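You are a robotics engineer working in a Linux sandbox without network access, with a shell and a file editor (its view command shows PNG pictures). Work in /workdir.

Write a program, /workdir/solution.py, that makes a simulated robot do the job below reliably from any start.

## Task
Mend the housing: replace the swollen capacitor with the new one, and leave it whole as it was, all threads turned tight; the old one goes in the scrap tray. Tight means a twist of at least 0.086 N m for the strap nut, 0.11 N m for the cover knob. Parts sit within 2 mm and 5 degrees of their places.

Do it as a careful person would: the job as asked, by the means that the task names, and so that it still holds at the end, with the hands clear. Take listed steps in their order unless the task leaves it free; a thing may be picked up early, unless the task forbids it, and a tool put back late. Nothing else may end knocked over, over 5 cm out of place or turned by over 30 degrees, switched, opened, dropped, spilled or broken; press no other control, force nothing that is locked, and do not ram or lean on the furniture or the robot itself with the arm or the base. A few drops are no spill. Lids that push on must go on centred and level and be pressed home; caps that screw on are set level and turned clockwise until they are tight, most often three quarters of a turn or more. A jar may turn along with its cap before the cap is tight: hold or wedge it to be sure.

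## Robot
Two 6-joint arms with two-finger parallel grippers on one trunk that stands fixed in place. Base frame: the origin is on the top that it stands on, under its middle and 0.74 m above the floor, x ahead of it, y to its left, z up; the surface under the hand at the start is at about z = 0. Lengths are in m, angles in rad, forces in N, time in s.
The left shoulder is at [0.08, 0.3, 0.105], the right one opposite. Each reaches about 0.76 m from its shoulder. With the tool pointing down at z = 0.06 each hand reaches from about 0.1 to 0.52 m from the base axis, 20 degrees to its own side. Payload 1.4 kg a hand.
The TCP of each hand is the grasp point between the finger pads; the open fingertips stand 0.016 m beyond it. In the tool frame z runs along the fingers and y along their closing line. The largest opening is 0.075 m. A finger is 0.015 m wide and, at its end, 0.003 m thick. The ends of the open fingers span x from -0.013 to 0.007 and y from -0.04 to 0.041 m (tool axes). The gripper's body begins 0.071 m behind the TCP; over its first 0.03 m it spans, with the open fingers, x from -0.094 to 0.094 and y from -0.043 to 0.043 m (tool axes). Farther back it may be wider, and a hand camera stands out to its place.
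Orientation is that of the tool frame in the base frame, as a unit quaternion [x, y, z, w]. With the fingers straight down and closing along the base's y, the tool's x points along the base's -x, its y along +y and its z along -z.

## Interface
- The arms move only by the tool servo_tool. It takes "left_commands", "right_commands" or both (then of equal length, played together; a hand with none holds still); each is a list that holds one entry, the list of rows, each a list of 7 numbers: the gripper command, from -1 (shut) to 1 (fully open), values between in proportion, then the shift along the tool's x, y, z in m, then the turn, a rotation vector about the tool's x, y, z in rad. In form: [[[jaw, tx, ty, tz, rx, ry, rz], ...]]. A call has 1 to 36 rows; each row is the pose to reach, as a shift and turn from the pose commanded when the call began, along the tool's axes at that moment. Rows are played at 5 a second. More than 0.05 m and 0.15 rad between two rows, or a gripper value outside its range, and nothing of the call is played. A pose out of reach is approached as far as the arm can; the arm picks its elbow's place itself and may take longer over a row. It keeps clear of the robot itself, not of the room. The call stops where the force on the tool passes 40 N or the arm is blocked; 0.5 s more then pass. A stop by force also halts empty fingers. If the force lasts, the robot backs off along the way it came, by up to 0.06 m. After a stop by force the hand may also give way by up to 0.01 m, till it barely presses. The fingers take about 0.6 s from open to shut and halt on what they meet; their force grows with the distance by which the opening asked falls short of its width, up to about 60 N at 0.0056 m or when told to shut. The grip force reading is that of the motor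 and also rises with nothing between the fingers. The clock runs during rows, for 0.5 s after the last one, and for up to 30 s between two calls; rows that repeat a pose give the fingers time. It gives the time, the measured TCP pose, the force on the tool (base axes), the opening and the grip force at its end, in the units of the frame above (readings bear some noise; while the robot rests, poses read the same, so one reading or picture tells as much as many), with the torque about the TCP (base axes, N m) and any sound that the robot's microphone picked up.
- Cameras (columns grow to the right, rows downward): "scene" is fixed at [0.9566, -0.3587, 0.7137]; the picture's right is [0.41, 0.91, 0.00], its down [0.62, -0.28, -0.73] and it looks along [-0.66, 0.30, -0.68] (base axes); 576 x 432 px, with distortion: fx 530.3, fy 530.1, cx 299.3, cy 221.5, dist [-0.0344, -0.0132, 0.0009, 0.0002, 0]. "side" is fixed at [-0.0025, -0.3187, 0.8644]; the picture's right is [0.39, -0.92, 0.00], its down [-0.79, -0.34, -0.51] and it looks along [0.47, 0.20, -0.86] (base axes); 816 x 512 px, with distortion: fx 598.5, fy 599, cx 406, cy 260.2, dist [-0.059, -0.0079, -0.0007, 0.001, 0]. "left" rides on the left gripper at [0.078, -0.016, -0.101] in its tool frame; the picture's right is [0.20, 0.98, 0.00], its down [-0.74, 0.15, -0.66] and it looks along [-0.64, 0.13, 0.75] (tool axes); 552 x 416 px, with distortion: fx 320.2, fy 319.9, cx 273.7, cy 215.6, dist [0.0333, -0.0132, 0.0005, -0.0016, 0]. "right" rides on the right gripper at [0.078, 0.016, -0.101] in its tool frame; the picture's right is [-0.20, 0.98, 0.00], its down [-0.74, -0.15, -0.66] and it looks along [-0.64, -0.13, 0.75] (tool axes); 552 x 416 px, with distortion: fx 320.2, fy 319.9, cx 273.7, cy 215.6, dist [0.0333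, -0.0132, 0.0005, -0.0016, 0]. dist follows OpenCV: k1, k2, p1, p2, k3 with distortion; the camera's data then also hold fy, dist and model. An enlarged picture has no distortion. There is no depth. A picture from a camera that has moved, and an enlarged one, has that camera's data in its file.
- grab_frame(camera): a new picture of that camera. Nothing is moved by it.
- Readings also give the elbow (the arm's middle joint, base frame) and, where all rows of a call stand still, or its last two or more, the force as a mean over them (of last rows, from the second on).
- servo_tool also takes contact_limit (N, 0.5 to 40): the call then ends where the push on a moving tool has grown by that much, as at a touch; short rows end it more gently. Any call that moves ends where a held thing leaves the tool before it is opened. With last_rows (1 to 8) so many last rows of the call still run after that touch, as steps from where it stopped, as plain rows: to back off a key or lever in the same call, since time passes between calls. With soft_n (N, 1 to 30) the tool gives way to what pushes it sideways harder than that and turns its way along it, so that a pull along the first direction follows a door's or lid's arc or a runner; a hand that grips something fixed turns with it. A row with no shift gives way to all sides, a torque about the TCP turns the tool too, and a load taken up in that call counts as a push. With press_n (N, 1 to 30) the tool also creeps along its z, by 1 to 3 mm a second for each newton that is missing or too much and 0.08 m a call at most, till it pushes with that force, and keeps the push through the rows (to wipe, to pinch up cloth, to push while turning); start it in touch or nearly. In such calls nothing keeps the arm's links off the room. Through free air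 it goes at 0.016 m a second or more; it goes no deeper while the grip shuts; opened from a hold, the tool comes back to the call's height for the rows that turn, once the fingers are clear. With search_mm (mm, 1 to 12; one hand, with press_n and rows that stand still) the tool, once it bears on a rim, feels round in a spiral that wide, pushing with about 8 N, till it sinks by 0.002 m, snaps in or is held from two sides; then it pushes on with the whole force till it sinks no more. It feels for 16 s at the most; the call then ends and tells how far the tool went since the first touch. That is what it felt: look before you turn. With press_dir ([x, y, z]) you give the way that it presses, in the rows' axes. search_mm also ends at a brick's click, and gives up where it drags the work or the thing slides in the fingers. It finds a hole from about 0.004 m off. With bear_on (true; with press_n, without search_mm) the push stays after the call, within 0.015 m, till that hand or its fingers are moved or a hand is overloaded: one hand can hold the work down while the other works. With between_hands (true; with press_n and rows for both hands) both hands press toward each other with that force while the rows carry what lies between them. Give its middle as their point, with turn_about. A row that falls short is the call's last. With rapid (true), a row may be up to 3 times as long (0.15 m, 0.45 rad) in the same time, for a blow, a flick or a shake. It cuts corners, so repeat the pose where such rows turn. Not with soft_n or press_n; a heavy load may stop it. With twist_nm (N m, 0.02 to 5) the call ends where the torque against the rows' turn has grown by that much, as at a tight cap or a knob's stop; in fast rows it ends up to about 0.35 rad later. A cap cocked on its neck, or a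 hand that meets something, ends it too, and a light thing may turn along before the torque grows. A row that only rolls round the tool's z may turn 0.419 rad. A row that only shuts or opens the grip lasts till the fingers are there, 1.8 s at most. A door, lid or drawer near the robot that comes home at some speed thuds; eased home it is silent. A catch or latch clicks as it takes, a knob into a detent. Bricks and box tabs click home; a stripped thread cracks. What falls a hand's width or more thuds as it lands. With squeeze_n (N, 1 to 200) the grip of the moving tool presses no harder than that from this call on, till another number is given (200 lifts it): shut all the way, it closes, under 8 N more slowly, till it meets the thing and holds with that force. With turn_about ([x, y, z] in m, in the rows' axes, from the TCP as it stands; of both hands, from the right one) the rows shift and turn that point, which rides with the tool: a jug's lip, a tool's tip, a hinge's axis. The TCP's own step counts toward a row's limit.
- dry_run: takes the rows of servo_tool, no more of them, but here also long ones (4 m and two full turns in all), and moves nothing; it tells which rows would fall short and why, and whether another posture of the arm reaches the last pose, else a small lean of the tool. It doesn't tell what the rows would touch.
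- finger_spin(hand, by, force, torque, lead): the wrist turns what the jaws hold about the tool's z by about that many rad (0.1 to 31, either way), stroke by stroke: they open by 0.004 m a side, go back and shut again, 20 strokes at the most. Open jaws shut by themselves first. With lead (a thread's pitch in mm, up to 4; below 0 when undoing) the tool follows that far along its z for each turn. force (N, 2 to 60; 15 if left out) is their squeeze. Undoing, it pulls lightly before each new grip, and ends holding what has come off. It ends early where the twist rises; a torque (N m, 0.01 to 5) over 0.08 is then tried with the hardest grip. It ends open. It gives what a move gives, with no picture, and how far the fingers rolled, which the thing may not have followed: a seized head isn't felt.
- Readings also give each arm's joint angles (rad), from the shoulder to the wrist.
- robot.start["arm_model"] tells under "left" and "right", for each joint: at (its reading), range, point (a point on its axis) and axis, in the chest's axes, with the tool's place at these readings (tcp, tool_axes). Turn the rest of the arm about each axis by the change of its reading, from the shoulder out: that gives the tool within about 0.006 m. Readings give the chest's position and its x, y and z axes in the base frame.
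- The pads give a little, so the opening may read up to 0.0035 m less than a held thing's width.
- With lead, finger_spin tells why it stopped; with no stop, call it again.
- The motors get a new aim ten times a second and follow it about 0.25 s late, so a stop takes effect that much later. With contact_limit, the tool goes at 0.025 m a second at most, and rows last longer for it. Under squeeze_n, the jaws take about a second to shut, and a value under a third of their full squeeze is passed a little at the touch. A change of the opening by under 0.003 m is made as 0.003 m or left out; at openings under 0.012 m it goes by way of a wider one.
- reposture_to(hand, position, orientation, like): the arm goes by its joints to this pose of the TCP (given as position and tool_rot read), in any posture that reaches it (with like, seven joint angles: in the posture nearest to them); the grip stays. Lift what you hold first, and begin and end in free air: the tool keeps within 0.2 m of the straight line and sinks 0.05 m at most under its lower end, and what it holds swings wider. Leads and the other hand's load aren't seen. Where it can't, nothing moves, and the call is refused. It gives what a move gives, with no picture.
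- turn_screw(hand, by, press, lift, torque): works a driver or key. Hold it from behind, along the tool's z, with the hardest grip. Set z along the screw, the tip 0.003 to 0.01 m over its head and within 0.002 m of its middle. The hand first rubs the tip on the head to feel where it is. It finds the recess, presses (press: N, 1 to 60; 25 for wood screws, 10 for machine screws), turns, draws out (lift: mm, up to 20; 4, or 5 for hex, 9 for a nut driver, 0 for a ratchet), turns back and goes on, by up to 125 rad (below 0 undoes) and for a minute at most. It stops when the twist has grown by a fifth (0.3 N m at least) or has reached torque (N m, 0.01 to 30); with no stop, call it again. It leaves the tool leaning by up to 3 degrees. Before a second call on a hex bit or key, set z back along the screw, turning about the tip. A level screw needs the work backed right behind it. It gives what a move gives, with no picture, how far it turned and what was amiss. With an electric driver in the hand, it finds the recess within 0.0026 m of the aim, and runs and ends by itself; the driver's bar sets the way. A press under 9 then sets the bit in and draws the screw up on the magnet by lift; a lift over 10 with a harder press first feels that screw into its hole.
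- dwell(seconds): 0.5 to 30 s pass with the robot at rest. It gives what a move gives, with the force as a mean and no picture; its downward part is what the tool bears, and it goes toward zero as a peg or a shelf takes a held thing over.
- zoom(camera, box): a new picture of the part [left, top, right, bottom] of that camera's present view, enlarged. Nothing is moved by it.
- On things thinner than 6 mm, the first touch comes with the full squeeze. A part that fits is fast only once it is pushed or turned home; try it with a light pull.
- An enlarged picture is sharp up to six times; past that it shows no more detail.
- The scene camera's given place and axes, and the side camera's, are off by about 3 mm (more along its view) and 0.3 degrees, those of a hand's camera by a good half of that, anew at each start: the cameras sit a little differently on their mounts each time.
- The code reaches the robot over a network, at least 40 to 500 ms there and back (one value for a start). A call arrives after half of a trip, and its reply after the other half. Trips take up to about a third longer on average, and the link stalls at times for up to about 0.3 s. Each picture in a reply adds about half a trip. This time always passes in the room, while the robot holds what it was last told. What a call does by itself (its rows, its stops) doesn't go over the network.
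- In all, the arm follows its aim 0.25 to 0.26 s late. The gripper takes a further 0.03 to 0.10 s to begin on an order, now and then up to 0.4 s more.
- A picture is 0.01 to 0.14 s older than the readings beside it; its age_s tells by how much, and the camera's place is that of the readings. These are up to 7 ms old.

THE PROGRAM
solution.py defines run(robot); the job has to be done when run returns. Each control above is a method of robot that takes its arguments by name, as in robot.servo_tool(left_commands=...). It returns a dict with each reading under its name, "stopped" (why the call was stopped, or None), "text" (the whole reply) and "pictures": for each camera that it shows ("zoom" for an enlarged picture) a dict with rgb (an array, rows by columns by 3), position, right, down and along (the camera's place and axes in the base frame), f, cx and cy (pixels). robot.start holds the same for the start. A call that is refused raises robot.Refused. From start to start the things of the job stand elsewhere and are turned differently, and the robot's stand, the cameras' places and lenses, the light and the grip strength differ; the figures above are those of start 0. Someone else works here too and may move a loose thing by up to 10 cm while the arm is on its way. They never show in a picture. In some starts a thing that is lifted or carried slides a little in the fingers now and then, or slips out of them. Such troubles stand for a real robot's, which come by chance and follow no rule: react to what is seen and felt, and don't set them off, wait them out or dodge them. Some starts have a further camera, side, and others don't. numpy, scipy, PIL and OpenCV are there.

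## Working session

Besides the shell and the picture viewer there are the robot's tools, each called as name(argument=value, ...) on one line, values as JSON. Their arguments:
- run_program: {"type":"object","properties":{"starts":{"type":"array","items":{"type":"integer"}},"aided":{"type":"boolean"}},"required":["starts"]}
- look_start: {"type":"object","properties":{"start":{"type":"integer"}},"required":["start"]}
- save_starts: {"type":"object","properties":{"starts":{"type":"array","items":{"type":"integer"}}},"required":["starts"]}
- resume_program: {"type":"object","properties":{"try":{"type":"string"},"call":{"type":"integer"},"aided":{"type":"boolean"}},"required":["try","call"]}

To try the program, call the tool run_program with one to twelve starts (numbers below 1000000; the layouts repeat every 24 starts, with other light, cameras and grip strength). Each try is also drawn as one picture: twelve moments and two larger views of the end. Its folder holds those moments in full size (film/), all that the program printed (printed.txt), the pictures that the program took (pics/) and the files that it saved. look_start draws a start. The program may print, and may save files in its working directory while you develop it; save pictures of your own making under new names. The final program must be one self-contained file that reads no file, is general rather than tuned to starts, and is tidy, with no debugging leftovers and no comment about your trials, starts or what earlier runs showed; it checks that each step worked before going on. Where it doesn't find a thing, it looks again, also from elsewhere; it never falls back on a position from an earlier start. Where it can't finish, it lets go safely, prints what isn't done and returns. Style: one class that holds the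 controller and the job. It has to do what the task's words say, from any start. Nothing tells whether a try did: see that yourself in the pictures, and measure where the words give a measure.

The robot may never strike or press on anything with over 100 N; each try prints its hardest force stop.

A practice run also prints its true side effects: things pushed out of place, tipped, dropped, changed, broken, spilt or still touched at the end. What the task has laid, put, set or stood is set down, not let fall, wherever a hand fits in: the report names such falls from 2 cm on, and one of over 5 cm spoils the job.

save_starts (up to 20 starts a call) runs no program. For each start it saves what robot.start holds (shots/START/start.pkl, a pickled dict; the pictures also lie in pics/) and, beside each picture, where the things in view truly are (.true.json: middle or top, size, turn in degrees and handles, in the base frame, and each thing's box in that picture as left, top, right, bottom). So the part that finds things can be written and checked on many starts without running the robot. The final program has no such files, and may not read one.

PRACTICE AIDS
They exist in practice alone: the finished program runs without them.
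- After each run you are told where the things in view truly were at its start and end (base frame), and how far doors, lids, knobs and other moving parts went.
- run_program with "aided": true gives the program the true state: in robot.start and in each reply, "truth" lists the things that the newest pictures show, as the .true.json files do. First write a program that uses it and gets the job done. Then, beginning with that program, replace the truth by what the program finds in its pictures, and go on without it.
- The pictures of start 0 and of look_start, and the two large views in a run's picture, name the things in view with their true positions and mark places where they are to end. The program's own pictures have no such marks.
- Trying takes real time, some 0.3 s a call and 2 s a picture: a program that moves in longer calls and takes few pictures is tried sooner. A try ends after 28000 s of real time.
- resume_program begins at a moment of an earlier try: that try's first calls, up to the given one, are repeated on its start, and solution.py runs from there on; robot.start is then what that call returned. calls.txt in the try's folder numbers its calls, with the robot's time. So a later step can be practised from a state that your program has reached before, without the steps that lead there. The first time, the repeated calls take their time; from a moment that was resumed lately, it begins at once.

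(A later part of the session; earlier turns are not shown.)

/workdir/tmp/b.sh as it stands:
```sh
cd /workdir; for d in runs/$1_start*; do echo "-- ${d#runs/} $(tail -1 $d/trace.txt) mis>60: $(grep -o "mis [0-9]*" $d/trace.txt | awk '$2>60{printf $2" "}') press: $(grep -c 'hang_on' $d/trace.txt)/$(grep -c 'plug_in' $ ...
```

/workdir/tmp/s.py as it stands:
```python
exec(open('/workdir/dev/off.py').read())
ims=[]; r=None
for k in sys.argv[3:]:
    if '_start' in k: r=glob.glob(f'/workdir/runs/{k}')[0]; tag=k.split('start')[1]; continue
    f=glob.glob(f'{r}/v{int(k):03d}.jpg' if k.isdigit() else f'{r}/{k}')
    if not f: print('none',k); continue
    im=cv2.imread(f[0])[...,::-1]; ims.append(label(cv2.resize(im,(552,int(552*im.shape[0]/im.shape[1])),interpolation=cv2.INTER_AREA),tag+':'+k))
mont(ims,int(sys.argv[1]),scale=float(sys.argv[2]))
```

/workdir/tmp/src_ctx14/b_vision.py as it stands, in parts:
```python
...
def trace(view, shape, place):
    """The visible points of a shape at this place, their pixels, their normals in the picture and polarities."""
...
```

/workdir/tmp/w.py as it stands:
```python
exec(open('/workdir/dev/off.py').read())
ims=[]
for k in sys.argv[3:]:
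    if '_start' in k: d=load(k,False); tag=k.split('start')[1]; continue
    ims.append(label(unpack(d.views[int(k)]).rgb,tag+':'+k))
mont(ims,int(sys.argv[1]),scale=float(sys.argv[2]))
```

```bash
cd /workdir; bash tmp/b.sh 058 | grep -v "cannot take it"; echo; awk '/STEP 14/{on=1} on' runs/058_start159/trace.txt | head -24 | cut -c1-160; grep "release" runs/058_start159/trace.txt | cut -c1-100
```

```text
-- 058_start140 715 1237 == END mis>60:  press: 3/3/3/8 grasps 14
58 88 !! Mishap the fingers missed the new capacitor @ prepare>stand_up>pick>missed>missed
354 638 !! Mishap a move was cut short: stopped in row 1 (left hand): the held thing left the tool; the comm @ put_on>fetch>pick>grasp>grasp>set_jaw>p
358 642 !! Mishap the new capacitor is not where it was @ put_on>fetch>pick
388 678 !! Mishap the new capacitor lies otherwise than it seemed @ put_on>fetch>stand_up>pick
-- 058_start143 629 1186 == END mis>60:  press: 2/4/5/4 grasps 11
-- 058_start151 646 1187 == END mis>60:  press: 2/4/3/4 grasps 12
37 54 !! Mishap the new capacitor slipped out of the fingers @ prepare>stand_up>set_down>approach>play>play>command>command
132 244 !! Mishap the knob slipped out of the fingers @ take_off>park>set_down>approach>play>play>command>command
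-- 058_start152 593 1115 == END mis>60:  press: 3/4/3/4 grasps 10
38 60 !! Mishap the fingers missed the new capacitor @ prepare>stand_up>pick>missed>missed
-- 058_start153 605 1102 == END mis>60:  press: 2/2/5/4 grasps 11
326 592 !! Mishap the strap lies otherwise than it seemed @ put_on>fetch>pick
331 598 !! Mishap the strap is not where it was @ put_on>fetch>stand_up>pick
-- 058_start154 784 1536 == END mis>60:  press: 2/3/3/4 grasps 11
-- 058_start157 689 1375 == END mis>60:  press: 3/5/3/4 grasps 11
36 58 !! Mishap the fingers missed the new capacitor @ prepare>stand_up>pick>missed>missed
286 612 !! Mishap the new capacitor lies otherwise than it seemed @ put_on>fetch>pick
305 640 !! Mishap the fingers missed the new capacitor @ put_on>fetch>stand_up>pick>missed>missed
314 654 !! Mishap the new capacitor lies otherwise than it seemed @ put_on>fetch>pick
318 659 !! Mishap the new capacitor lies otherwise than it seemed @ put_on>fetch>stand_up>pick
-- 058_start158 600 1105 == END mis>60:  press: 2/2/4/4 grasps 11
-- 058_start159 476 1132 == END mis>60:  press: 2/2/1/0 grasps 7
406 755 !! Mishap the nut 1 is not where it was @ put_on>fetch>pick
-- 058_start160 780 1480 == END mis>60:  press: 2/8/10/4 grasps 15
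302 631 !! Mishap the new capacitor is not where it was @ put_on>fetch>pick
350 710 !! Mishap the new capacitor does not go onto its seat @ put_on>fit>seat
354 714 !! Mishap the new capacitor lies otherwise than it seemed @ put_on>fetch>pick
577 1085 !! Mishap the nut 1 does not go onto its seat @ put_on>start_thread>seat
-- 058_start161 729 1406 == END mis>60:  press: 2/3/6/4 grasps 15
305 634 !! Mishap the fingers missed the new capacitor @ put_on>fetch>pick>grasp>grasp>missed>missed
314 648 !! Mishap the new capacitor is not where it was @ put_on>fetch>stand_up>pick
362 711 !! Mishap the new capacitor is not where it was @ put_on>fetch>pick
371 728 !! Mishap the new capacitor lies otherwise than it seemed @ put_on>fetch>stand_up>pick
385 749 !! Mishap the fingers missed the new capacitor @ put_on>fetch>pick>grasp>grasp>missed>missed
-- 058_start162 569 1131 == END mis>60:  press: 2/2/3/4 grasps 11

403 750 == STEP 14 fit the nut 1 real 542
403 750   range lean 0.22 span 3.33
406 755   sight False nut 1 d[0. 0. 0.] r[0. 0. 0.] sup 0.00 n97 v61 err[56. 21. -1.]
406 755 !! Mishap the nut 1 is not where it was @ put_on>fetch>pick
414 762   make_out  nut 1 d[  21.1 -127.4   22.7] r[83.9 18.8  8.2] sup 0.59 n78 v65 err[ 43. -70. -42.] tilt 86/0
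414 762   spot  nut 1 d[  21.1 -127.4   22.7] r[83.9 18.8  8.2] err[ 43. -70. -42.] tilt 86/0
414 762 !! Mishap the nut 1 lies where the hand cannot take it @ put_on>fetch>stand_up>first_grip
416 794   check_seat  nut 1 d[0. 0. 0.] r[0. 0. 0.] err[ 43. -70. -42.] tilt 86/0
420 795   make_out  nut 1 d[ 0.7 -0.2 -1.5] r[-1.7 -0.5  0.1] sup 0.75 n98 v68 err[ 43. -70. -43.] tilt 84/0
420 795   spot  nut 1 d[ 0.7 -0.2 -1.5] r[-1.7 -0.5  0.1] err[ 43. -70. -43.] tilt 84/0
420 795 !! Mishap the nut 1 lies where the hand cannot take it @ put_on>fetch>stand_up>first_grip
422 828   check_seat  nut 1 d[0. 0. 0.] r[0. 0. 0.] err[ 43. -70. -43.] tilt 84/0
426 829   make_out  nut 1 d[  3.2 -11.4   2.9] r[170.9  55.1  -2.5] sup 0.63 n98 v71 err[ 43. -70. -42.] tilt 96/0
426 829   spot  nut 1 d[  3.2 -11.4   2.9] r[170.9  55.1  -2.5] err[ 43. -70. -42.] tilt 96/0
426 829 !! Mishap the nut 1 lies where the hand cannot take it @ put_on>fetch>stand_up>first_grip
428 862   check_seat  nut 1 d[0. 0. 0.] r[0. 0. 0.] err[ 43. -70. -42.] tilt 96/0
432 862   make_out  nut 1 d[ 0.5 -0.7 -1.8] r[-0.1 -0.  -0.1] sup 0.51 n98 v74 err[ 43. -71. -44.] tilt 96/0
432 862   spot  nut 1 d[ 0.5 -0.7 -1.8] r[-0.1 -0.  -0.1] err[ 43. -71. -44.] tilt 96/0
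432 862 !! Mishap the nut 1 lies where the hand cannot take it @ put_on>fetch>stand_up>first_grip
434 895   check_seat  nut 1 d[0. 0. 0.] r[0. 0. 0.] err[ 43. -71. -44.] tilt 96/0
438 896   make_out  nut 1 d[ 0.1  0.9 -0.4] r[ 0.2  0.  -0.1] sup 0.56 n98 v77 err[ 44. -70. -44.] tilt 96/0
438 896   spot  nut 1 d[ 0.1  0.9 -0.4] r[ 0.2  0.  -0.1] err[ 44. -70. -44.] tilt 96/0
438 896 !! Mishap the nut 1 lies where the hand cannot take it @ put_on>fetch>stand_up>first_grip
440 929   check_seat  nut 1 d[0. 0. 0.] r[0. 0. 0.] err[ 44. -70. -44.] tilt 96/0
35 50  release new capacitor table [410.7 326.6   4. ] tilt 0
98 190  release knob table [237.8 190.9  -1.1] tilt 0
116 213  release cover table [294.7  85.2  -1.1] tilt 0
177 352  release nut 1 table [352.8 335.3  -1.1] tilt 0
232 474  release nut 2 table [297.5 325.7  -2.5] tilt 0
251 500  release strap table [475.1 286.2  -0. ] tilt 0
278 540  release old capacitor table [672.2  85.2   6.6] tilt 39
304 577  release new capacitor housing [  0.  -31.2  18. ] tilt 0
330 607  release strap housing [  0.  -31.2  55.3] tilt 0
354 638  release nut 2 housing [ 31.2 -31.2  57.6] tilt 0
```

```bash
cd /workdir; python3 tmp/w.py 3 0.7 058_start159 62 63 64 65 67 68; cp tmp/a.png tmp/b.png; python3 tmp/s.py 3 0.6 058_start159 65 68 71
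```

```text
(no output)
```

View /workdir/tmp/b.png

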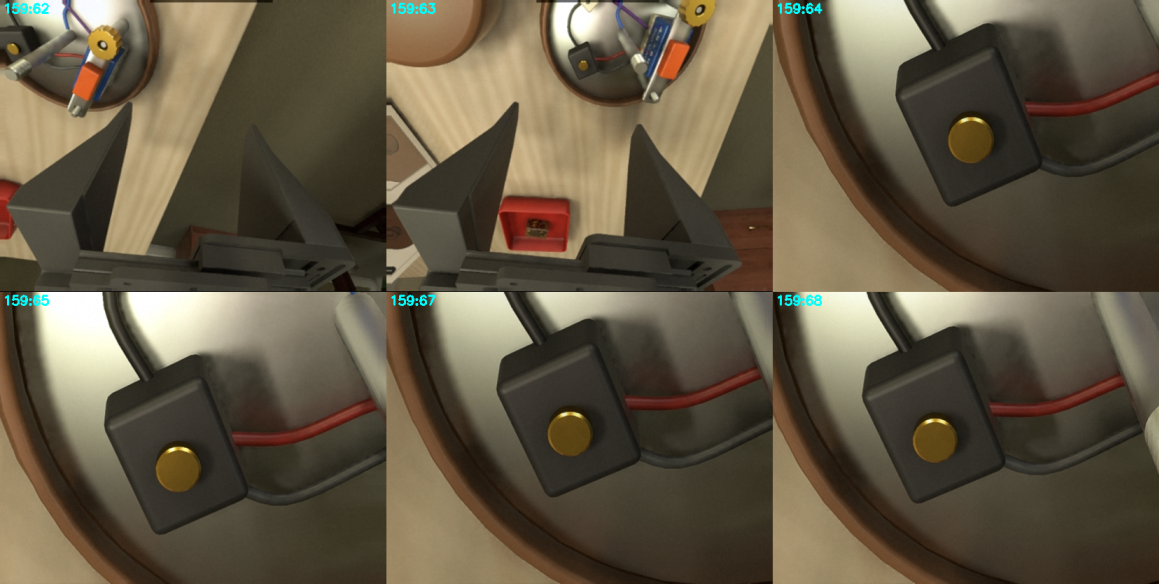

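```bash
cd /workdir; cat runs/03[5-9]*/trace.txt runs/0[45]*/trace.txt | grep "make_out  " | python3 -c "
import sys,re,numpy as np,collections
D=collections.defaultdict(list)
for l in sys.stdin:
    m=re.search(r'make_out  (\S+).*sup (\S+) n(\d+).*err\[(.*?)\]',l)
    if m:
        e=np.linalg.norm([float(x) for x in m.group(4).split()]); D[m.group(1),e<28].append(float(m.group(2)))
for k in sorted(D): v=np.sort(D[k]); print(k,len(v),v[:8],np.median(v),v[-1])
"; sed -n '/^def grounded/,/^$/p;/^def blob_scores/,/^$/p;/^def peaks/,/^$/p' src/*.py
```

```text
('cover', np.True_) 5 [0.59 0.93 0.93 0.96 0.97] 0.93 0.97
('knob', np.True_) 30 [0.65 0.67 0.67 0.7  0.76 0.77 0.78 0.78] 0.85 0.97
('new', np.False_) 1 [0.76] 0.76 0.76
('new', np.True_) 245 [0.41 0.45 0.45 0.52 0.54 0.6  0.6  0.64] 0.97 1.0
('nut', np.False_) 11 [0.51 0.54 0.56 0.57 0.58 0.59 0.62 0.63] 0.59 0.75
('nut', np.True_) 25 [0.47 0.55 0.64 0.75 0.82 0.86 0.87 0.87] 0.91 0.98
('old', np.True_) 7 [0.74 0.91 0.92 0.96 0.96 0.99 0.99] 0.96 0.99
('strap', np.True_) 10 [0.62 0.77 0.85 0.92 0.92 0.95 0.95 0.98] 0.935 1.0
def blob_scores(view, colour, points, inner, outer):
    """How well a patch of this colour, between the two radii in size, fits round each point."""
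    circle = np.array([level(angle)[:2] for angle in np.arange(12) * np.pi / 6])
    offsets = np.vstack([circle[::2] * 0.45 * inner, circle * inner, circle * outer])
    values = cv2.blur(tint(view, colour), (3, 3)) - 0.15
    return spot_values(view, values, points, offsets) @ np.r_[[1 / 18] * 18, [-1 / 12] * 12]

def peaks(points, scores, apart, least, count):
    """The indices of the best scores whose points lie this far apart."""
    scores, found = scores.copy(), []
    while len(found) < count and scores.max() > least:
        found.append(scores.argmax())
        scores[np.linalg.norm(points[:, :2] - points[found[-1], :2], axis=1) < apart] = -np.inf
    return found

def grounded(points, solids):
    """Points of the table, raised onto those solids over them that are low enough, or round and broad enough, to lie on."""
    heights = np.zeros(len(points))
    for solid in solids:
        top = solid[0][2, 3] + solid[1][-1] / 2
        if top < (0.08 if len(solid[1]) == 2 and solid[1][0] > 0.05 else 0.016):
            heights = np.maximum(heights, top * (distances(points + (top - MM) * EZ, solid) < 0))
    return points + heights[:, None] * EZ
```

```bash
cd /workdir; for s in 157 161; do echo "-- $s"; awk '/STEP 11/{on=1} /STEP 12/{on=0} on' runs/058_start$s/trace.txt | sed 's/new capacitor//' | cut -c1-135 | grep -v "spot\|check_seat\|sight_h\|press" | head -30; grep -m2 "release new" runs/058_start$s/trace.txt; done
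```

```text
-- 157
282 605 == STEP 11 fit the  real 421
286 612   sight   d[ 18.1 -12.9  18.5] r[-36.6 -71.4   4.6] sup 0.69 n102 v39 err[ 4.  1. -3.] tilt 80/90
286 612 !! Mishap the  lies otherwise than it seemed @ put_on>fetch>pick
290 618   sight   d[  4.8   4.8 -11.4] r[1.8 3.1 4.5] sup 0.76 n87 v40 err[  9.   4. -13.] tilt 77/90
293 623   sight   d[-0.   1.7 -0.6] r[-0.5  2.3  1.4] sup 0.76 n79 v41 err[  9.   6. -13.] tilt 75/90
303 637    MISS gap 53.0/37.5
305 640 !! Mishap the fingers missed the  @ put_on>fetch>stand_up>pick>missed>missed
309 646   sight_flat  board d[-0.4 -0.9  0. ] r[  0.    0.  178.2] sup 0.70 n192 v42 err[ 4.  5. -0.]
311 646   make_out   d[-22.3   4.3  -7.2] r[ 32.6  67.3 -12.3] sup 0.64 n120 v44 err[ 3.  4. -6.] tilt 0/90
314 654   sight   d[-4.7 -0.9  3.6] r[ -4.1 -14.2  -6.4] sup 0.69 n102 v45 err[-6.  5. -3.] tilt 15/90
314 654 !! Mishap the  lies otherwise than it seemed @ put_on>fetch>pick
318 659   sight   d[21.4 -9.9 17.8] r[-47.4 -57.8  10. ] sup 1.00 n123 v46 err[ 3.  2. -3.] tilt 88/90
318 659 !! Mishap the  lies otherwise than it seemed @ put_on>fetch>stand_up>pick
322 667   sight   d[-0.1 -2.2 -2.8] r[ 4.7 -2.1 -1. ] sup 0.89 n136 v47 err[ 3. -0. -6.] tilt 88/90
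324 669   sight   d[1.1 1.9 3.6] r[-4.3 -0.3  0.7] sup 0.95 n136 v48 err[ 4.  2. -3.] tilt 90/90
329 676  grasp  lean 1 r 198 elbow 2.33 tip [-0.4 -0.4 17.5] [   0.1    1.2 -100. ]
330 677    gap 36.0/37.0
337 695  release  table [419.4  54.8  18.7] tilt 90
341 700   sight   d[-0.3  3.1 -7. ] r[24.  -1.8  0.8] sup 0.96 n137 v51 err[7. 2. 1.] tilt 91/90
344 707   sight   d[-2.3  0.5 -5.4] r[ 0.5  2.1 -0.2] sup 1.00 n102 v52 err[ 4.  2. -3.] tilt 89/90
346 709   sight   d[0.6 0.2 0.4] r[ 0.  -0.3 -0. ] sup 1.00 n102 v53 err[ 5.  2. -3.] tilt 89/90
350 714  grasp  lean 51 r 405 elbow 2.24 tip [ 0.3 -1.3 22.5] [100.    0.8  -0.3]
351 716    gap 37.1/37.5
357 728  release  table [242.5 236.    0.4] tilt 0
361 732   sight   d[-0.9 -1.2 -1. ] r[0. 0. 0.] sup 0.86 n102 v56 err[ 6.  3. -1.]
364 742   sight   d[-2.5 -0.9 -1.5] r[0.  0.  0.1] sup 1.00 n102 v57 err[ 3.  2. -3.]
366 744   sight   d[-0.4  0.2 -0.5] r[0.  0.  0.1] sup 1.00 n102 v58 err[ 3.  2. -3.]
371 751  grasp  lean 6 r 190 elbow 2.38 tip [ 0.6 -0.3 29.7] [-100.     0.3   -1. ]
372 752    gap 37.1/37.5
402 793    call None heard: snap F [-1.4  0.1 18.1]
337 695  release new capacitor table [419.4  54.8  18.7] tilt 90
357 728  release new capacitor table [242.5 236.    0.4] tilt 0
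-- 161
290 609 == STEP 11 fit the  real 432
293 614   sight   d[ 1.5 -1.6 -0.9] r[ 0.  0. -0.] sup 1.00 n102 v45 err[ 1. -0.  0.]
295 616   sight   d[ 0.   0.6 -0.3] r[ 0.   0.  -0.1] sup 1.00 n102 v46 err[1. 0. 0.]
300 622  grasp  lean 0 r 248 elbow 2.30 tip [-1.3  0.8 32.6] [100.    0.1  -0.6]
302 630    MISS gap 0.3/37.5
305 634 !! Mishap the fingers missed the  @ put_on>fetch>pick>grasp>grasp>missed>missed
311 641   make_out   d[ -0.5 -13.3  19.6] r[-108.7  -92.   -95.7] sup 0.52 n120 v49 err[ 5. -1. -8.] tilt 112/40
314 648   sight False  d[0. 0. 0.] r[0. 0. 0.] sup 0.55 n113 v50 err[ 5. -1. -8.] tilt 112/40
314 648 !! Mishap the  is not where it was @ put_on>fetch>stand_up>pick
319 654   make_out False  d[0. 0. 0.] r[0. 0. 0.] sup 0.57 n115 v52 err[ 5. -1. -8.] tilt 112/40
324 658   make_out False  d[0. 0. 0.] r[0. 0. 0.] sup 0.54 n130 v54 err[ 5. -1. -8.] tilt 112/40
327 662   make_out False  d[0. 0. 0.] r[0. 0. 0.] sup 0.63 n116 v56 err[ 5. -1. -8.] tilt 112/40
332 667   make_out False  d[0. 0. 0.] r[0. 0. 0.] sup 0.49 n128 v59 err[ 5. -1. -8.] tilt 112/40
337 673   make_out False  d[0. 0. 0.] r[0. 0. 0.] sup 0.57 n132 v61 err[ 5. -1. -8.] tilt 112/40
338 673   make_out False  d[0. 0. 0.] r[0. 0. 0.] sup 0.40 n121 v62 err[ 5. -1. -8.] tilt 112/40
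343 681   make_out False  d[0. 0. 0.] r[0. 0. 0.] sup 0.52 n131 v65 err[ 5. -1. -8.] tilt 112/40
352 693   make_out False  d[0. 0. 0.] r[0. 0. 0.] sup 0.56 n115 v70 err[ 5. -1. -8.] tilt 112/40
353 693   make_out False  d[0. 0. 0.] r[0. 0. 0.] sup 0.60 n102 v71 err[ 5. -1. -8.] tilt 112/40
359 702   make_out   d[ 6.4 15.2 -4.1] r[109.8  89.1  94.8] sup 0.45 n118 v75 err[-0.  1. 14.] tilt 0/40
362 711   sight False  d[0. 0. 0.] r[0. 0. 0.] sup 0.58 n102 v76 err[-0.  1. 14.] tilt 0/40
362 711 !! Mishap the  is not where it was @ put_on>fetch>pick
368 720   make_out   d[-17.   -4.8   0.1] r[-13.3  75.6 -38.8] sup 0.41 n123 v79 err[ 0. -7.  0.] tilt 75/40
371 728   sight   d[  7.6  16.2 -18.8] r[-40.4 -64.6 -32.7] sup 0.69 n75 v80 err[-10.  13.  -5.] tilt 0/40
371 728 !! Mishap the  lies otherwise than it seemed @ put_on>fetch>stand_up>pick
375 734   sight False  d[0. 0. 0.] r[0. 0. 0.] sup 0.54 n116 v81 err[-10.  13.  -5.] tilt 0/40
377 737   sight False  d[0. 0. 0.] r[0. 0. 0.] sup 0.54 n130 v82 err[-11.  14.  -5.] tilt 0/40
382 744  grasp  lean 6 r 240 elbow 2.18 tip [ 1.8  1.1 30.4] [100.    0.2   0.7]
383 746    MISS gap 0.0/37.5
385 749 !! Mishap the fingers missed the  @ put_on>fetch>pick>grasp>grasp>missed>missed
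390 754   make_out   d[ 4.2 17.7 10. ] r[ 96.5 -13.1  68.6] sup 0.95 n119 v84 err[ 1.  2. -2.] tilt 90/90
41 66  release new capacitor table [ 278.5 -161.9   13.2] tilt 90
62 101  release new capacitor table [ 303.6 -292.9    2.6] tilt 0
```

```bash
cd /workdir; for f in runs/03[5-9]*/trace.txt runs/0[45]*/trace.txt; do grep -A1 " grasp \(new\|old\)" $f | grep -v "^--" | paste - - | sed "s|^|${f:5:12} |"; done | python3 -c "
import sys,re,numpy as np
R=[]
for l in sys.stdin:
    m=re.search(r'grasp (\S+).*lean (\d+).*tip \[(.*?)\].*?\t(.*)',l); t=[float(x) for x in m.group(3).split()]
    if t[2]>27.5: R.append((m.group(1),t[2],int(m.group(2)),t[1],l[:12],m.group(4)[:45]))
for k in ('new','old'):
    z=np.array([r[1] for r in R if r[0]==k]); print(k,len(z),np.percentile(z,[0,10,50,90,100]))
    for r in R:
        if r[0]==k and (r[1]>31.8 or 'MISS' in r[5] or 'call' in r[5]): print('  ',r[1:])
"; python3 tmp/s.py 4 0.5 058_start157 7 8 9 10 11 12 13 39 40 44 45 46 058_start161 46 49 50 52
```

```text
none 11Traceback (most recent call last):
  File "<string>", line 5, in <module>
    m=re.search(r'grasp (\S+).*lean (\d+).*tip \[(.*?)\].*?\t(.*)',l); t=[float(x) for x in m.group(3).split()]
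                                                                                            ^^^^^^^
AttributeError: 'NoneType' object has no attribute 'group'
```

```bash
cd /workdir; python3 - <<'E'
import glob,re,numpy as np
R=[]
for f in sorted(glob.glob('runs/0[345]*/trace.txt')):
    if f[5:8]<'035': continue
    L=open(f).read().split('\n')
    for l,n in zip(L,L[1:]):
        m=re.search(r' grasp (new|old).*lean (\d+).*tip \[(.*?)\]',l)
        if m:
            t=[float(x) for x in m.group(3).split()]
            if t[2]>27.5: R.append((m.group(1),t[2],int(m.group(2)),t[1],f[5:-10],n[:45]))
for k in ('new','old'):
    z=np.array([r[1] for r in R if r[0]==k]); print(k,len(z),np.percentile(z,[0,10,50,90,100]))
    for r in R:
        if r[0]==k and (r[1]>31.8 or 'MISS' in r[5] or 'call' in r[5]): print('  ',r[1:])
E
awk '/STEP 3/{on=1} /STEP 5/{on=0} on' runs/058_start157/trace.txt | cut -c1-150
```

```text
new 32 [28.1  28.67 31.   31.88 32.6 ]
   (31.9, 6, -0.0, '057_start141', '300 551    gap 37.1/37.5')
   (31.9, 6, 0.2, '057_start150', '357 626    gap 37.1/37.5')
   (30.9, 6, 0.5, '058_start140', '354 638    call stopped in row 1 (left hand):')
   (31.9, 6, 0.8, '058_start152', '308 598    gap 37.1/37.5')
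   (32.6, 0, 0.8, '058_start161', '302 630    MISS gap 0.3/37.5')
   (30.4, 6, 1.1, '058_start161', '383 746    MISS gap 0.0/37.5')
old 24 [29.8  30.13 30.8  31.6  32.1 ]
   (32.1, 6, -0.2, '058_start161', '278 592    gap 37.1/37.5')
12 23 == STEP 3 find the new capacitor real 36
15 26   sight_flat  board d[8.1 9.  0. ] r[0.  0.  4.2] sup 0.64 n205 v6 err[4. 5. 0.]
16 26   make_out  new capacitor d[31.4 -5.9 11.7] r[-87.4 -34.5  64.5] sup 0.96 n127 v7 err[ 3.  3. -4.] tilt 87/90
16 26   spot  new capacitor d[31.4 -5.9 11.7] r[-87.4 -34.5  64.5] err[ 3.  3. -4.] tilt 87/90
16 26 == STEP 4 stand the new capacitor ready real 42
21 38   sight  new capacitor d[-1.1  1.8 -5.6] r[ 1.1 -0.9  1. ] sup 1.00 n91 v8 err[ 2.  5. -9.] tilt 88/90
24 42   sight  new capacitor d[0.7 0.6 0.3] r[-0.4  0.   0. ] sup 1.00 n83 v9 err[ 3.  5. -9.] tilt 88/90
34 54    MISS gap 57.1/37.5
36 58 !! Mishap the fingers missed the new capacitor @ prepare>stand_up>pick>missed>missed
40 64   check_seat  new capacitor d[0. 0. 0.] r[0. 0. 0.] err[ 3.  5. -9.] tilt 88/90
42 67   sight_flat  board d[0.2 1.5 0. ] r[  0.    0.  178.4] sup 0.68 n211 v10 err[4. 6. 0.]
44 67   make_out  new capacitor d[-16.8   9.5 -14.7] r[45.8 75.3 -7.9] sup 0.75 n128 v12 err[ 3.  6. -6.] tilt 0/90
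44 67   spot  new capacitor d[-16.8   9.5 -14.7] r[45.8 75.3 -7.9] err[ 3.  6. -6.] tilt 0/90
```

View /workdir/tmp/a.png

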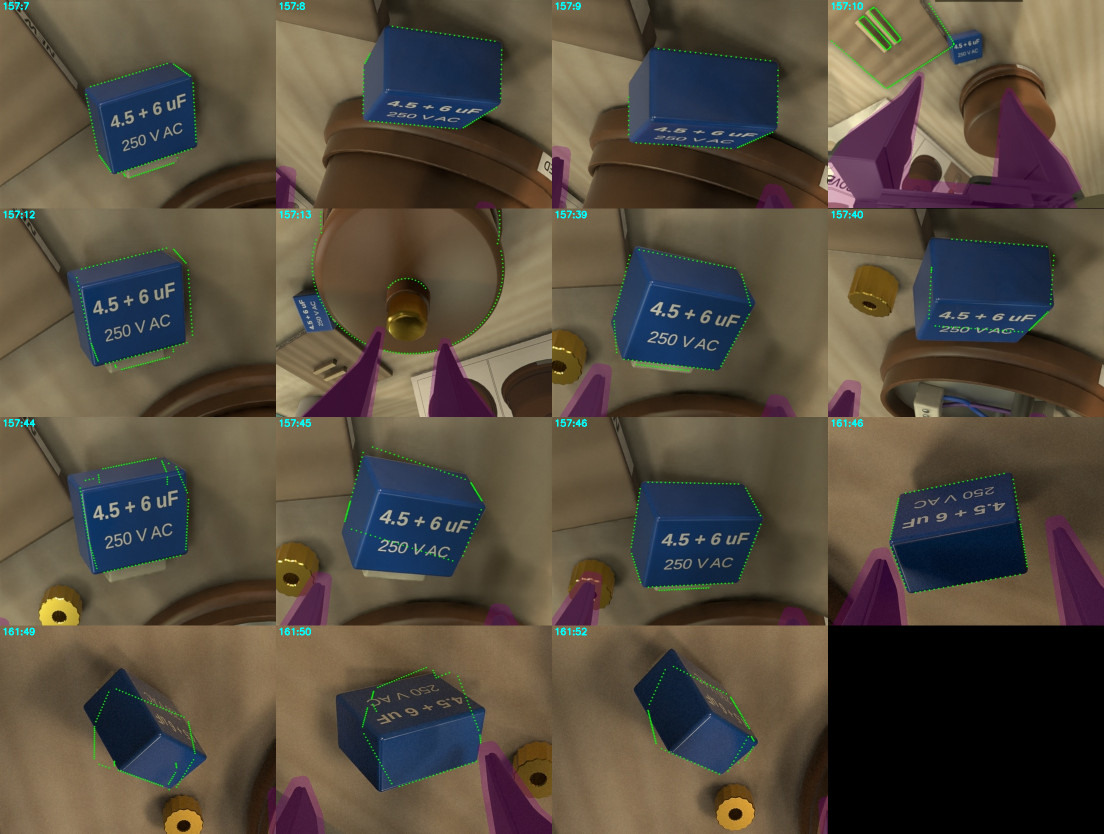

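```bash
cd /workdir && wc -l src/*.py && cat src/g_find.py
```

```text
   165 src/a_geom.py
   331 src/b_vision.py
   111 src/c_world.py
   308 src/d_parts.py
   309 src/e_control.py
   248 src/f_plan.py
   299 src/g_find.py
   653 src/h_skills.py
  2424 total

    # -------------------------------------------------------------- looking

    def look(self, point=None, radius=None):
        """A view from the hand, enlarged to this radius round a point if one is given, with the fingers masked."""
        side, lens = self.arm.side, self.arm.lens
        if point is None:
            picture = self.robot.grab_frame(camera=side)["pictures"][side]
        else:
            lens.pose = self.tool() @ self.camera_mount()
            half = max(radius * lens.focal[0] / np.linalg.norm(point - lens.pose[:3, 3]), lens.size[1] / 12)
            half = np.minimum(half * lens.size / lens.size[1], lens.size / 2)
            middle = np.clip(project(lens, point), half, lens.size - half)
            picture = self.robot.zoom(camera=side, box=[int(round(value)) for value in np.r_[middle - half, middle + half]])["pictures"]["zoom"]
        view = make_view(picture)
        view.q, view.sense, view.gap = self.joints(), self.arm.sense, self.gap()
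        view.read = view.pose @ inverse(self.arm.mount)
        self.place_view(view)
        for solid in finger_solids(view.gap):
            paint(view, view.blind, carry(view.tool, solid), 0.011 * view.focal[0])
        return view

    def place_view(self, view):
        view.tool = self.true_pose(view.q, view.read, view.sense)
        view.pose = view.tool @ self.camera_mount()

    def room_views(self):
        """A new view from each fixed camera, with the robot and the leaflet masked."""
        robot = MAST + [(place, 0.7 * size) for arm in self.arms.values() for place, size in self.links(arm)]
        cameras = [camera for camera in ("scene", "side") if camera in self.robot.start["pictures"]]
        return [masked(make_view(self.robot.grab_frame(camera=camera)["pictures"][camera]), robot) for camera in cameras]

    def without_decoys(self, view, thing):
        """The view with the leaflet and the other things of this one's colour masked."""
        others = [other for other in self.things.values() if other is not thing and other.sure and other.holder != "hand"
                  and other.kind.colour in (None, thing.kind.colour) and not (other.holder == "housing" and self.closed() and other.name != "knob")]
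        return masked(view, [(place, size + 0.004) for other in others for place, size in self.solids(other)[:1 if other.kind is LEAFLET else None]])

    def closed(self):
        return "cover" not in self.things or self.things["cover"].holder == "housing"

    def find_camera(self):
        """Find from the outline of the open fingers where the camera sits on the hand."""
        view = self.look(self.tool()[:3, 3], 0.045)
        view.pose, view.blind = self.arm.mount, np.zeros_like(view.blind)
        shape = finger_outline(view.gap)
        place, _ = slide_shape(view, shape, np.eye(4), 5 * MM)
        fit = fit_shape([view], shape, place, np.r_[[3 * MM] * 3, [1e-5] * 3], np.array([2, 1, 0.6, 0.5]) * MM, np.eye(4))
        if fit.support > 0.7:
            self.arm.lens_shift = -fit.place[:3, 3]
        return fit.support > 0.7

    def map_table(self, views):
        """Map the table's top: the convex outline, up to its edges, of the even wood that these views show joined to the things on it."""
        side = int(len(self.cells) ** 0.5)
        marks = np.array([self.middle(thing) * (1, 1, 0) for thing in self.things.values()] + [CENTRE])
        nearest = np.linalg.norm(self.cells[:, None] - marks, axis=2).min(1)
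        top = self.bare | (nearest < 0.04)
        for view in views:
            grey = cv2.GaussianBlur(view.image.mean(-1), (0, 0), 1)
            even = np.hypot(*np.gradient(grey)) < 0.028
            wood = spot_values(view, cv2.medianBlur(tint(view, "wood"), 5) * even, self.cells, np.zeros((1, 2))) > 0.7
            wood = cv2.morphologyEx(wood.reshape(side, side).astype(np.uint8), cv2.MORPH_OPEN, np.ones((7, 7), np.uint8))
            regions = cv2.connectedComponents(wood, connectivity=4)[1].ravel()
            top |= np.isin(regions, regions[(nearest < 0.1) & (regions > 0)])
        self.beyond |= ~within_edges(views, self.cells, marks)
        hull = cv2.convexHull(cv2.findNonZero((top & ~self.beyond).reshape(side, side).astype(np.uint8)))
        self.bare = cv2.fillConvexPoly(np.zeros((side, side), np.uint8), hull, 1).ravel() > 0

    def survey(self, views):
        """Look in these views for the things that have not been found yet; gives the names of those still missing."""
        things = self.things
        for name, kind in (("housing", HOUSING), ("leaflet", LEAFLET), ("tray", TRAY), ("new capacitor", CAPACITOR), ("board", BOARD)):
            if name in things:
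                continue
            thing = new_thing(name, kind, sure=kind not in (CAPACITOR, BOARD))
            seen = [self.without_decoys(view, thing) for view in views]
            if kind is LEAFLET and "housing" in things:
                thing.local = find_leaflet(views, self.middle(things["housing"]))
            elif kind is CAPACITOR:
                thing.local = next((pose(point) for point, score in find_patches(seen, kind) if score > 0.4), None)
            elif kind is BOARD and "new capacitor" in things:
                thing.local = find_flat(seen, kind, self.middle(things["new capacitor"]), 0.16)
            elif kind in (HOUSING, TRAY):
                thing.local = find_flat(seen, kind)
            if thing.local is not None:
                things[name] = thing
        return [name for name in ("housing", "leaflet", "tray", "new capacitor") if name not in things]

    def sight_housing(self, reach=4 * MM, view=None):
        """Look at the housing and correct the arm by it; tells whether it is within reach of where it should be."""
        place, closed = self.housing(), self.closed()
        view = view or self.look(place[:3, 3] + 0.045 * EZ, 0.08 + reach)
        view = masked(view, [(at, size + 0.002) for at, size in self.solids(self.held)] if self.held else [])
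        shape = closed_outline if closed else open_outline([name for name, thing in self.things.items() if thing.holder == "housing"])
        spread, reaches = np.r_[[0.01] * 3, 0.04, 0.04, 0.1], np.array([4 if closed else 3, 2, 1, 0.8]) * MM
        fit = seek(view, shape, place, reach, spread, reaches)
        if not closed and (not self.yaw_known or fit.support < 0.7 and reach > 0.02):
            fit = recognise(view, shape, [place @ upright(CENTRE, yaw) for yaw in np.arange(0, 2 * np.pi, 5 * DEG)], reach, spread, reaches)
        if fit.support < 0.7 or fit.count < 60:
            return False
        if not (closed or self.yaw_known):
            self.move_housing(upright(place[:3, 3], heading(fit.place[:3, 0])))
            cover = self.things["cover"]
            cover.seat = inverse(self.housing()) @ place @ cover.seat
            self.yaw_known = True
        elif len(self.sightings) > 4 and self.has_moved(view, fit):
            self.move_housing(fit.place)
        self.note(view, fit.place, fit.information)
        return True

    def has_moved(self, view, fit):
        """Whether a sighting puts the housing farther from its place than the arm's errors can explain."""
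        change, fix = difference(fit.place, self.housing()), self.arm.fix.copy()
        self.note(view, fit.place, fit.information)
        self.arm.fix = fix
        self.place_view(view)
        return self.sightings.pop().misfit > 80 or np.linalg.norm(change[:2]) > 5 * MM or abs(change[5]) > 4 * DEG

    def scan_housing(self, views):
        """Take the housing to stand where its rim shows best in these views."""
        place, shape = self.housing(), closed_outline if self.closed() else rim_outline
        fits = [scan(self.without_decoys(view, self.things["housing"]), shape, place, 0.12) for view in views]
        fit = max(fits, key=lambda entry: entry.support * (entry.count > 60))
        if fit.support > 0.6 and fit.count > 60:
            self.move_housing(upright(fit.place[:3, 3], heading(place[:3, 0])))

    def check_housing(self):
        """Make sure of the housing's place, and find it again if it has been moved."""
        if self.sight_housing() or self.sight_housing(0.025):
            return
        housing = self.things["housing"]
        housing.sure = False
        raise Mishap("the housing is not where it was")

    def sight(self, thing, reach=0.012):
        """Look at a thing on the table and take up its place; tells whether it is still there, or hidden."""
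        place, kind = self.place(thing), thing.kind
        view = self.look(self.middle(thing), kind.size.max() * 0.6 + 0.008 + reach / 2)
        rise = min(0.06 * kind.size.max(), 0.003)
        spread = np.r_[0.008, 0.008, rise, 1e-3, 1e-3, 0.1] if self.standing(thing) else np.r_[0.006, 0.006, 0.004, 0.04, 0.04, 0.06]
        fit = track(view, self.showing(thing), place, reach, spread)
        if fit.count <= 25:
            return True
        if fit.support < (0.7 if kind is COVER else 0.85):
            other = find_posture(view, kind, place)
            fit = other if other.support > fit.support + 0.1 and self.plausible(view, kind, other, 0.6) else fit
        if not self.plausible(view, kind, fit):
            return False
        self.adopt(thing, fit.place)
        return True

    def adopt(self, thing, place):
        """Take it that a thing lies on the table as it was seen."""
        if thing.kind.pitch and thing.sure and place[:3, 2] @ thing.local[:3, 2] < -0.5:
            place = overturned(thing.kind, place)
        place = aligned(thing.kind, place, thing.local)
        thing.fallen |= place[2, 2] < 0.7
        thing.local = upright(place[:3, 3], heading(place[:3, 0])) if place[2, 2] > (0.997 if thing.kind is COVER else 0.985) else place

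    def check_face(self, thing):
        """Look from above at a nut or the knob that has fallen, to see which way up it stands."""
        if self.look_down(thing, thing.local[:3, 3]) and self.sight(thing) and self.standing(thing):
            if shows_underside(self.look(self.middle(thing), thing.kind.size.max() + 0.003), thing.kind, thing.local):
                thing.local = overturned(thing.kind, thing.local)

    def check_seat(self, thing):
        """See whether a part that has slipped over its seat has dropped back onto it."""
        home, kind = self.home(thing), thing.kind
        if np.linalg.norm((thing.local - home)[:2, 3]) < 0.01:
            thing.local = shifted(home, kind.rest * EZ)
            if self.look_down(thing, home[:3, 3]) and self.sight(thing) and self.standing(thing):
                if np.linalg.norm((thing.local - home)[:3, 3] * (1, 1, 0.3)) < 0.005:
                    thing.holder, thing.local, thing.raised, thing.sure = "housing", thing.seat, kind.rest, True
                    raise Mishap(f"the {thing.name} has dropped back onto its seat")

    def showing(self, thing):
        """The shape of a thing on the table, less what its neighbours hide."""
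        middle, kind = self.middle(thing)[None], thing.kind
        near = [solid for solid in self.obstacles(thing) if kind.size.min() * 0.6 < distances(middle, solid)[0] < 0.1]
        return screened(kind.outline, self.place(thing), near)

    def plausible(self, view, kind, fit, share=0.0):
        """Whether a fit has enough edges, with this share of its outline in view, and the thing's colour within them."""
        place, size = kind.solids[0 if kind is COVER else -1]
        pixels = project(view, carry(fit.place, skin((place, 0.7 * size), size.max() / 4)))
        seen = in_sight(view, pixels)
        whole = len(kind.outline(carry(inverse(fit.place), view.pose[:3, 3])))
        coloured = seen.any() and sample(tint(view, kind.colour), pixels[seen]).mean() > 0.15
        return fit.support > 0.65 and fit.count > share * whole and (coloured or kind is STRAP and fit.place[2, 2] < -0.9 and fit.support > 0.72)

    def sight_held(self):
        """See how the thing lies in the fingers, keeping to how it was taken unless another way fits far better; tells whether that is clear."""
        thing, kind = self.held, self.held.kind
        view = self.look(self.middle(thing), kind.size.max() * 0.6 + 0.012)
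        view.pose, pads = self.camera_mount(), np.array([0, 0, 0.01])
        firm = np.r_[2 * MM, 0.6 * MM, MM, 0.002, 0.002 if kind is COVER else 0.03, 0.005]
        loose = np.r_[4 * MM, 1.5 * MM, 4 * MM, 0.08, 0.12, 0.08]
        fit = track(view, kind.outline, thing.local, 0.005, firm if thing.square else loose)
        best, square, least = fit.support, thing.square, 0.5 if kind is COVER else 0.6
        skews = [CENTRE] + [0.25 * sign * axis for axis in (EX, EZ) for sign in (1, -1)]
        for skew, turn in product(skews, (0, 0.15, -0.15, 0.35, -0.35, 0.6, -0.6)) if best < (least + 0.1 if square else 0.85) else ():
            place = pose(pads, rot(EY * turn) @ rot(skew)) @ pose(-pads) @ thing.local
            start = slide_shape(view, kind.outline, place, 0.012)[0]
            other = fit_shape([view], kind.outline, start, loose, np.array([3, 2, 1, 0.6]) * MM, place)
            change = difference(other.place @ inverse(thing.local) @ pose(pads), pose(pads))
            merit = other.support - 0.1 * thing.square - 0.2 * np.linalg.norm(change[3:]) - 8 * np.linalg.norm(change[:3])
            if merit > best and other.count > 20:
                fit, best, square = other, merit, False
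        if fit.support > least:
            thing.local = fit.place
            thing.square = square or np.linalg.norm(difference(squared(kind, fit.place), fit.place)[3:]) < 3 * DEG
        return fit.support > least

    def sight_seated(self, thing):
        """How a part lies over its seat: its height and its tilt. One that is not there is taken to have fallen."""
        self.check_housing()
        kind, place = thing.kind, shifted(self.home(thing), thing.raised * EZ)
        view = self.look(carry(place, kind.middle), kind.size.max() * 0.6 + 0.012)
        fit = track(view, self.showing(thing), place, 0.006, np.r_[0.3 * MM, 0.3 * MM, 4 * MM, 0.02, 0.02, 0.02])
        if fit.count > 25 and not self.plausible(view, kind, fit):
            self.lose(thing)
            raise Mishap(f"the {thing.name} is not in its place")
        return fit.place[2, 3] - self.home(thing)[2, 3], np.arccos(min(fit.place[2, 2], 1))

    def sight_flat(self, thing, view, reach, point=None):
        """Take up the place of the tray or the board from a view of the hand, and correct the arm by it."""
        place, fits = self.place(thing) if point is None else upright(point), []
        for span in (reach, 0.014):
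            turns = [place @ upright(CENTRE, yaw) for yaw in np.arange(0, np.pi, 9 * DEG)]
            fits.append(recognise(view, thing.kind.outline, turns, span, np.r_[0.01, 0.01, 0.005, 0.02, 0.02, 0.1], np.array([6, 4, 2, 1.5]) * MM))
            place = flattened(fits[-1].place)
        fit = max(fits, key=lambda entry: entry.support)
        if fit.support < 0.6 or fit.count < 60:
            return False
        thing.local, thing.sure = flattened(self.note(view, fit.place, fit.information, flat=True)), True
        return True

    def patches(self, thing, view, point, reach):
        """Places near a point at which the view shows the thing's colour."""
        return [foot for foot, _ in find_patches([self.without_decoys(view, thing)], thing.kind, point, reach, self.obstacles(thing))]

    def spot(self, thing, point):
        """Look for a thing, lying in any way, round this point."""
        kind, wide, board = thing.kind, self.look(), self.things.get("board")
        if board and np.linalg.norm(self.middle(board) - point) < 0.13:
            self.sight_flat(board, wide, 0.025)
        feet = self.patches(thing, wide, point, 0.14)[:3]
        if kind is TRAY:
            return any(self.sight_flat(thing, wide, 0.04, foot) for foot in feet)
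        if kind is COVER or kind is STRAP and thing.fallen:
            feet.append(point if kind is COVER else find_overturned(masked(wide, self.obstacles(thing)), kind, point))
        for foot in feet:
            if np.linalg.norm((foot - point)[:2]) > 0.035 and self.look_down(thing, foot):
                point = foot
                foot = next(iter(self.patches(thing, self.look(), foot, 0.025)), foot)
            if self.make_out(thing, pose(foot)):
                return True
        return False

    def make_out(self, thing, place):
        """Look closely at how a part lies about this place; tells whether it is there."""
        kind, fits = thing.kind, []
        while len(fits) < 2 and not (fits and fits[0].support > 0.9):
            view = self.look(carry(place, kind.middle), kind.size.max() * 0.6 + 0.02)
            fit = find_posture(view, kind, place)
            if not self.plausible(view, kind, fit, 0.5 if kind is COVER else 0.6):
                break
            fits.append(fit)
            place = fit.place
        if fits:
            self.adopt(thing, max(fits, key=lambda entry: entry.support).place)
        return bool(fits)

    def look_down(self, thing, point):
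        """Bring the hand's camera over a point of the table, high enough for this thing; tells whether the arm got there."""
        distance = 0.19 if thing.kind is COVER else 0.13 if thing.kind is TRAY else 0.1
        return self.approach(self.vantages(point + 0.01 * EZ, distance)) is not None

    def clues(self, thing):
        """Places at which to look for a thing, the likeliest first."""
        last = self.middle(thing) * (1, 1, 0)
        yield grounded(last[None], self.obstacles(thing))[0]
        for region in ((last, 0.2), ((0.15, 0), 0.7)):
            views = [self.without_decoys(view, thing) for view in self.room_views()]
            yield from (point for point, _ in find_patches(views, thing.kind, *region, self.obstacles(thing))[:2])
        yield from (last + 0.1 * level(turn) for turn in np.arange(6) * np.pi / 3)

    def locate(self, thing):
        """Find a thing on the table with the hand's camera, wherever it has got to."""
        if not self.held:
            self.set_jaw(WIDE)
        if thing.fallen:
            self.check_seat(thing)
        for point in self.clues(thing):
            if self.look_down(thing, point) and self.spot(thing, point):
                thing.sure = True
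                return
        raise Unfinished(f"the {thing.name} cannot be found")
```

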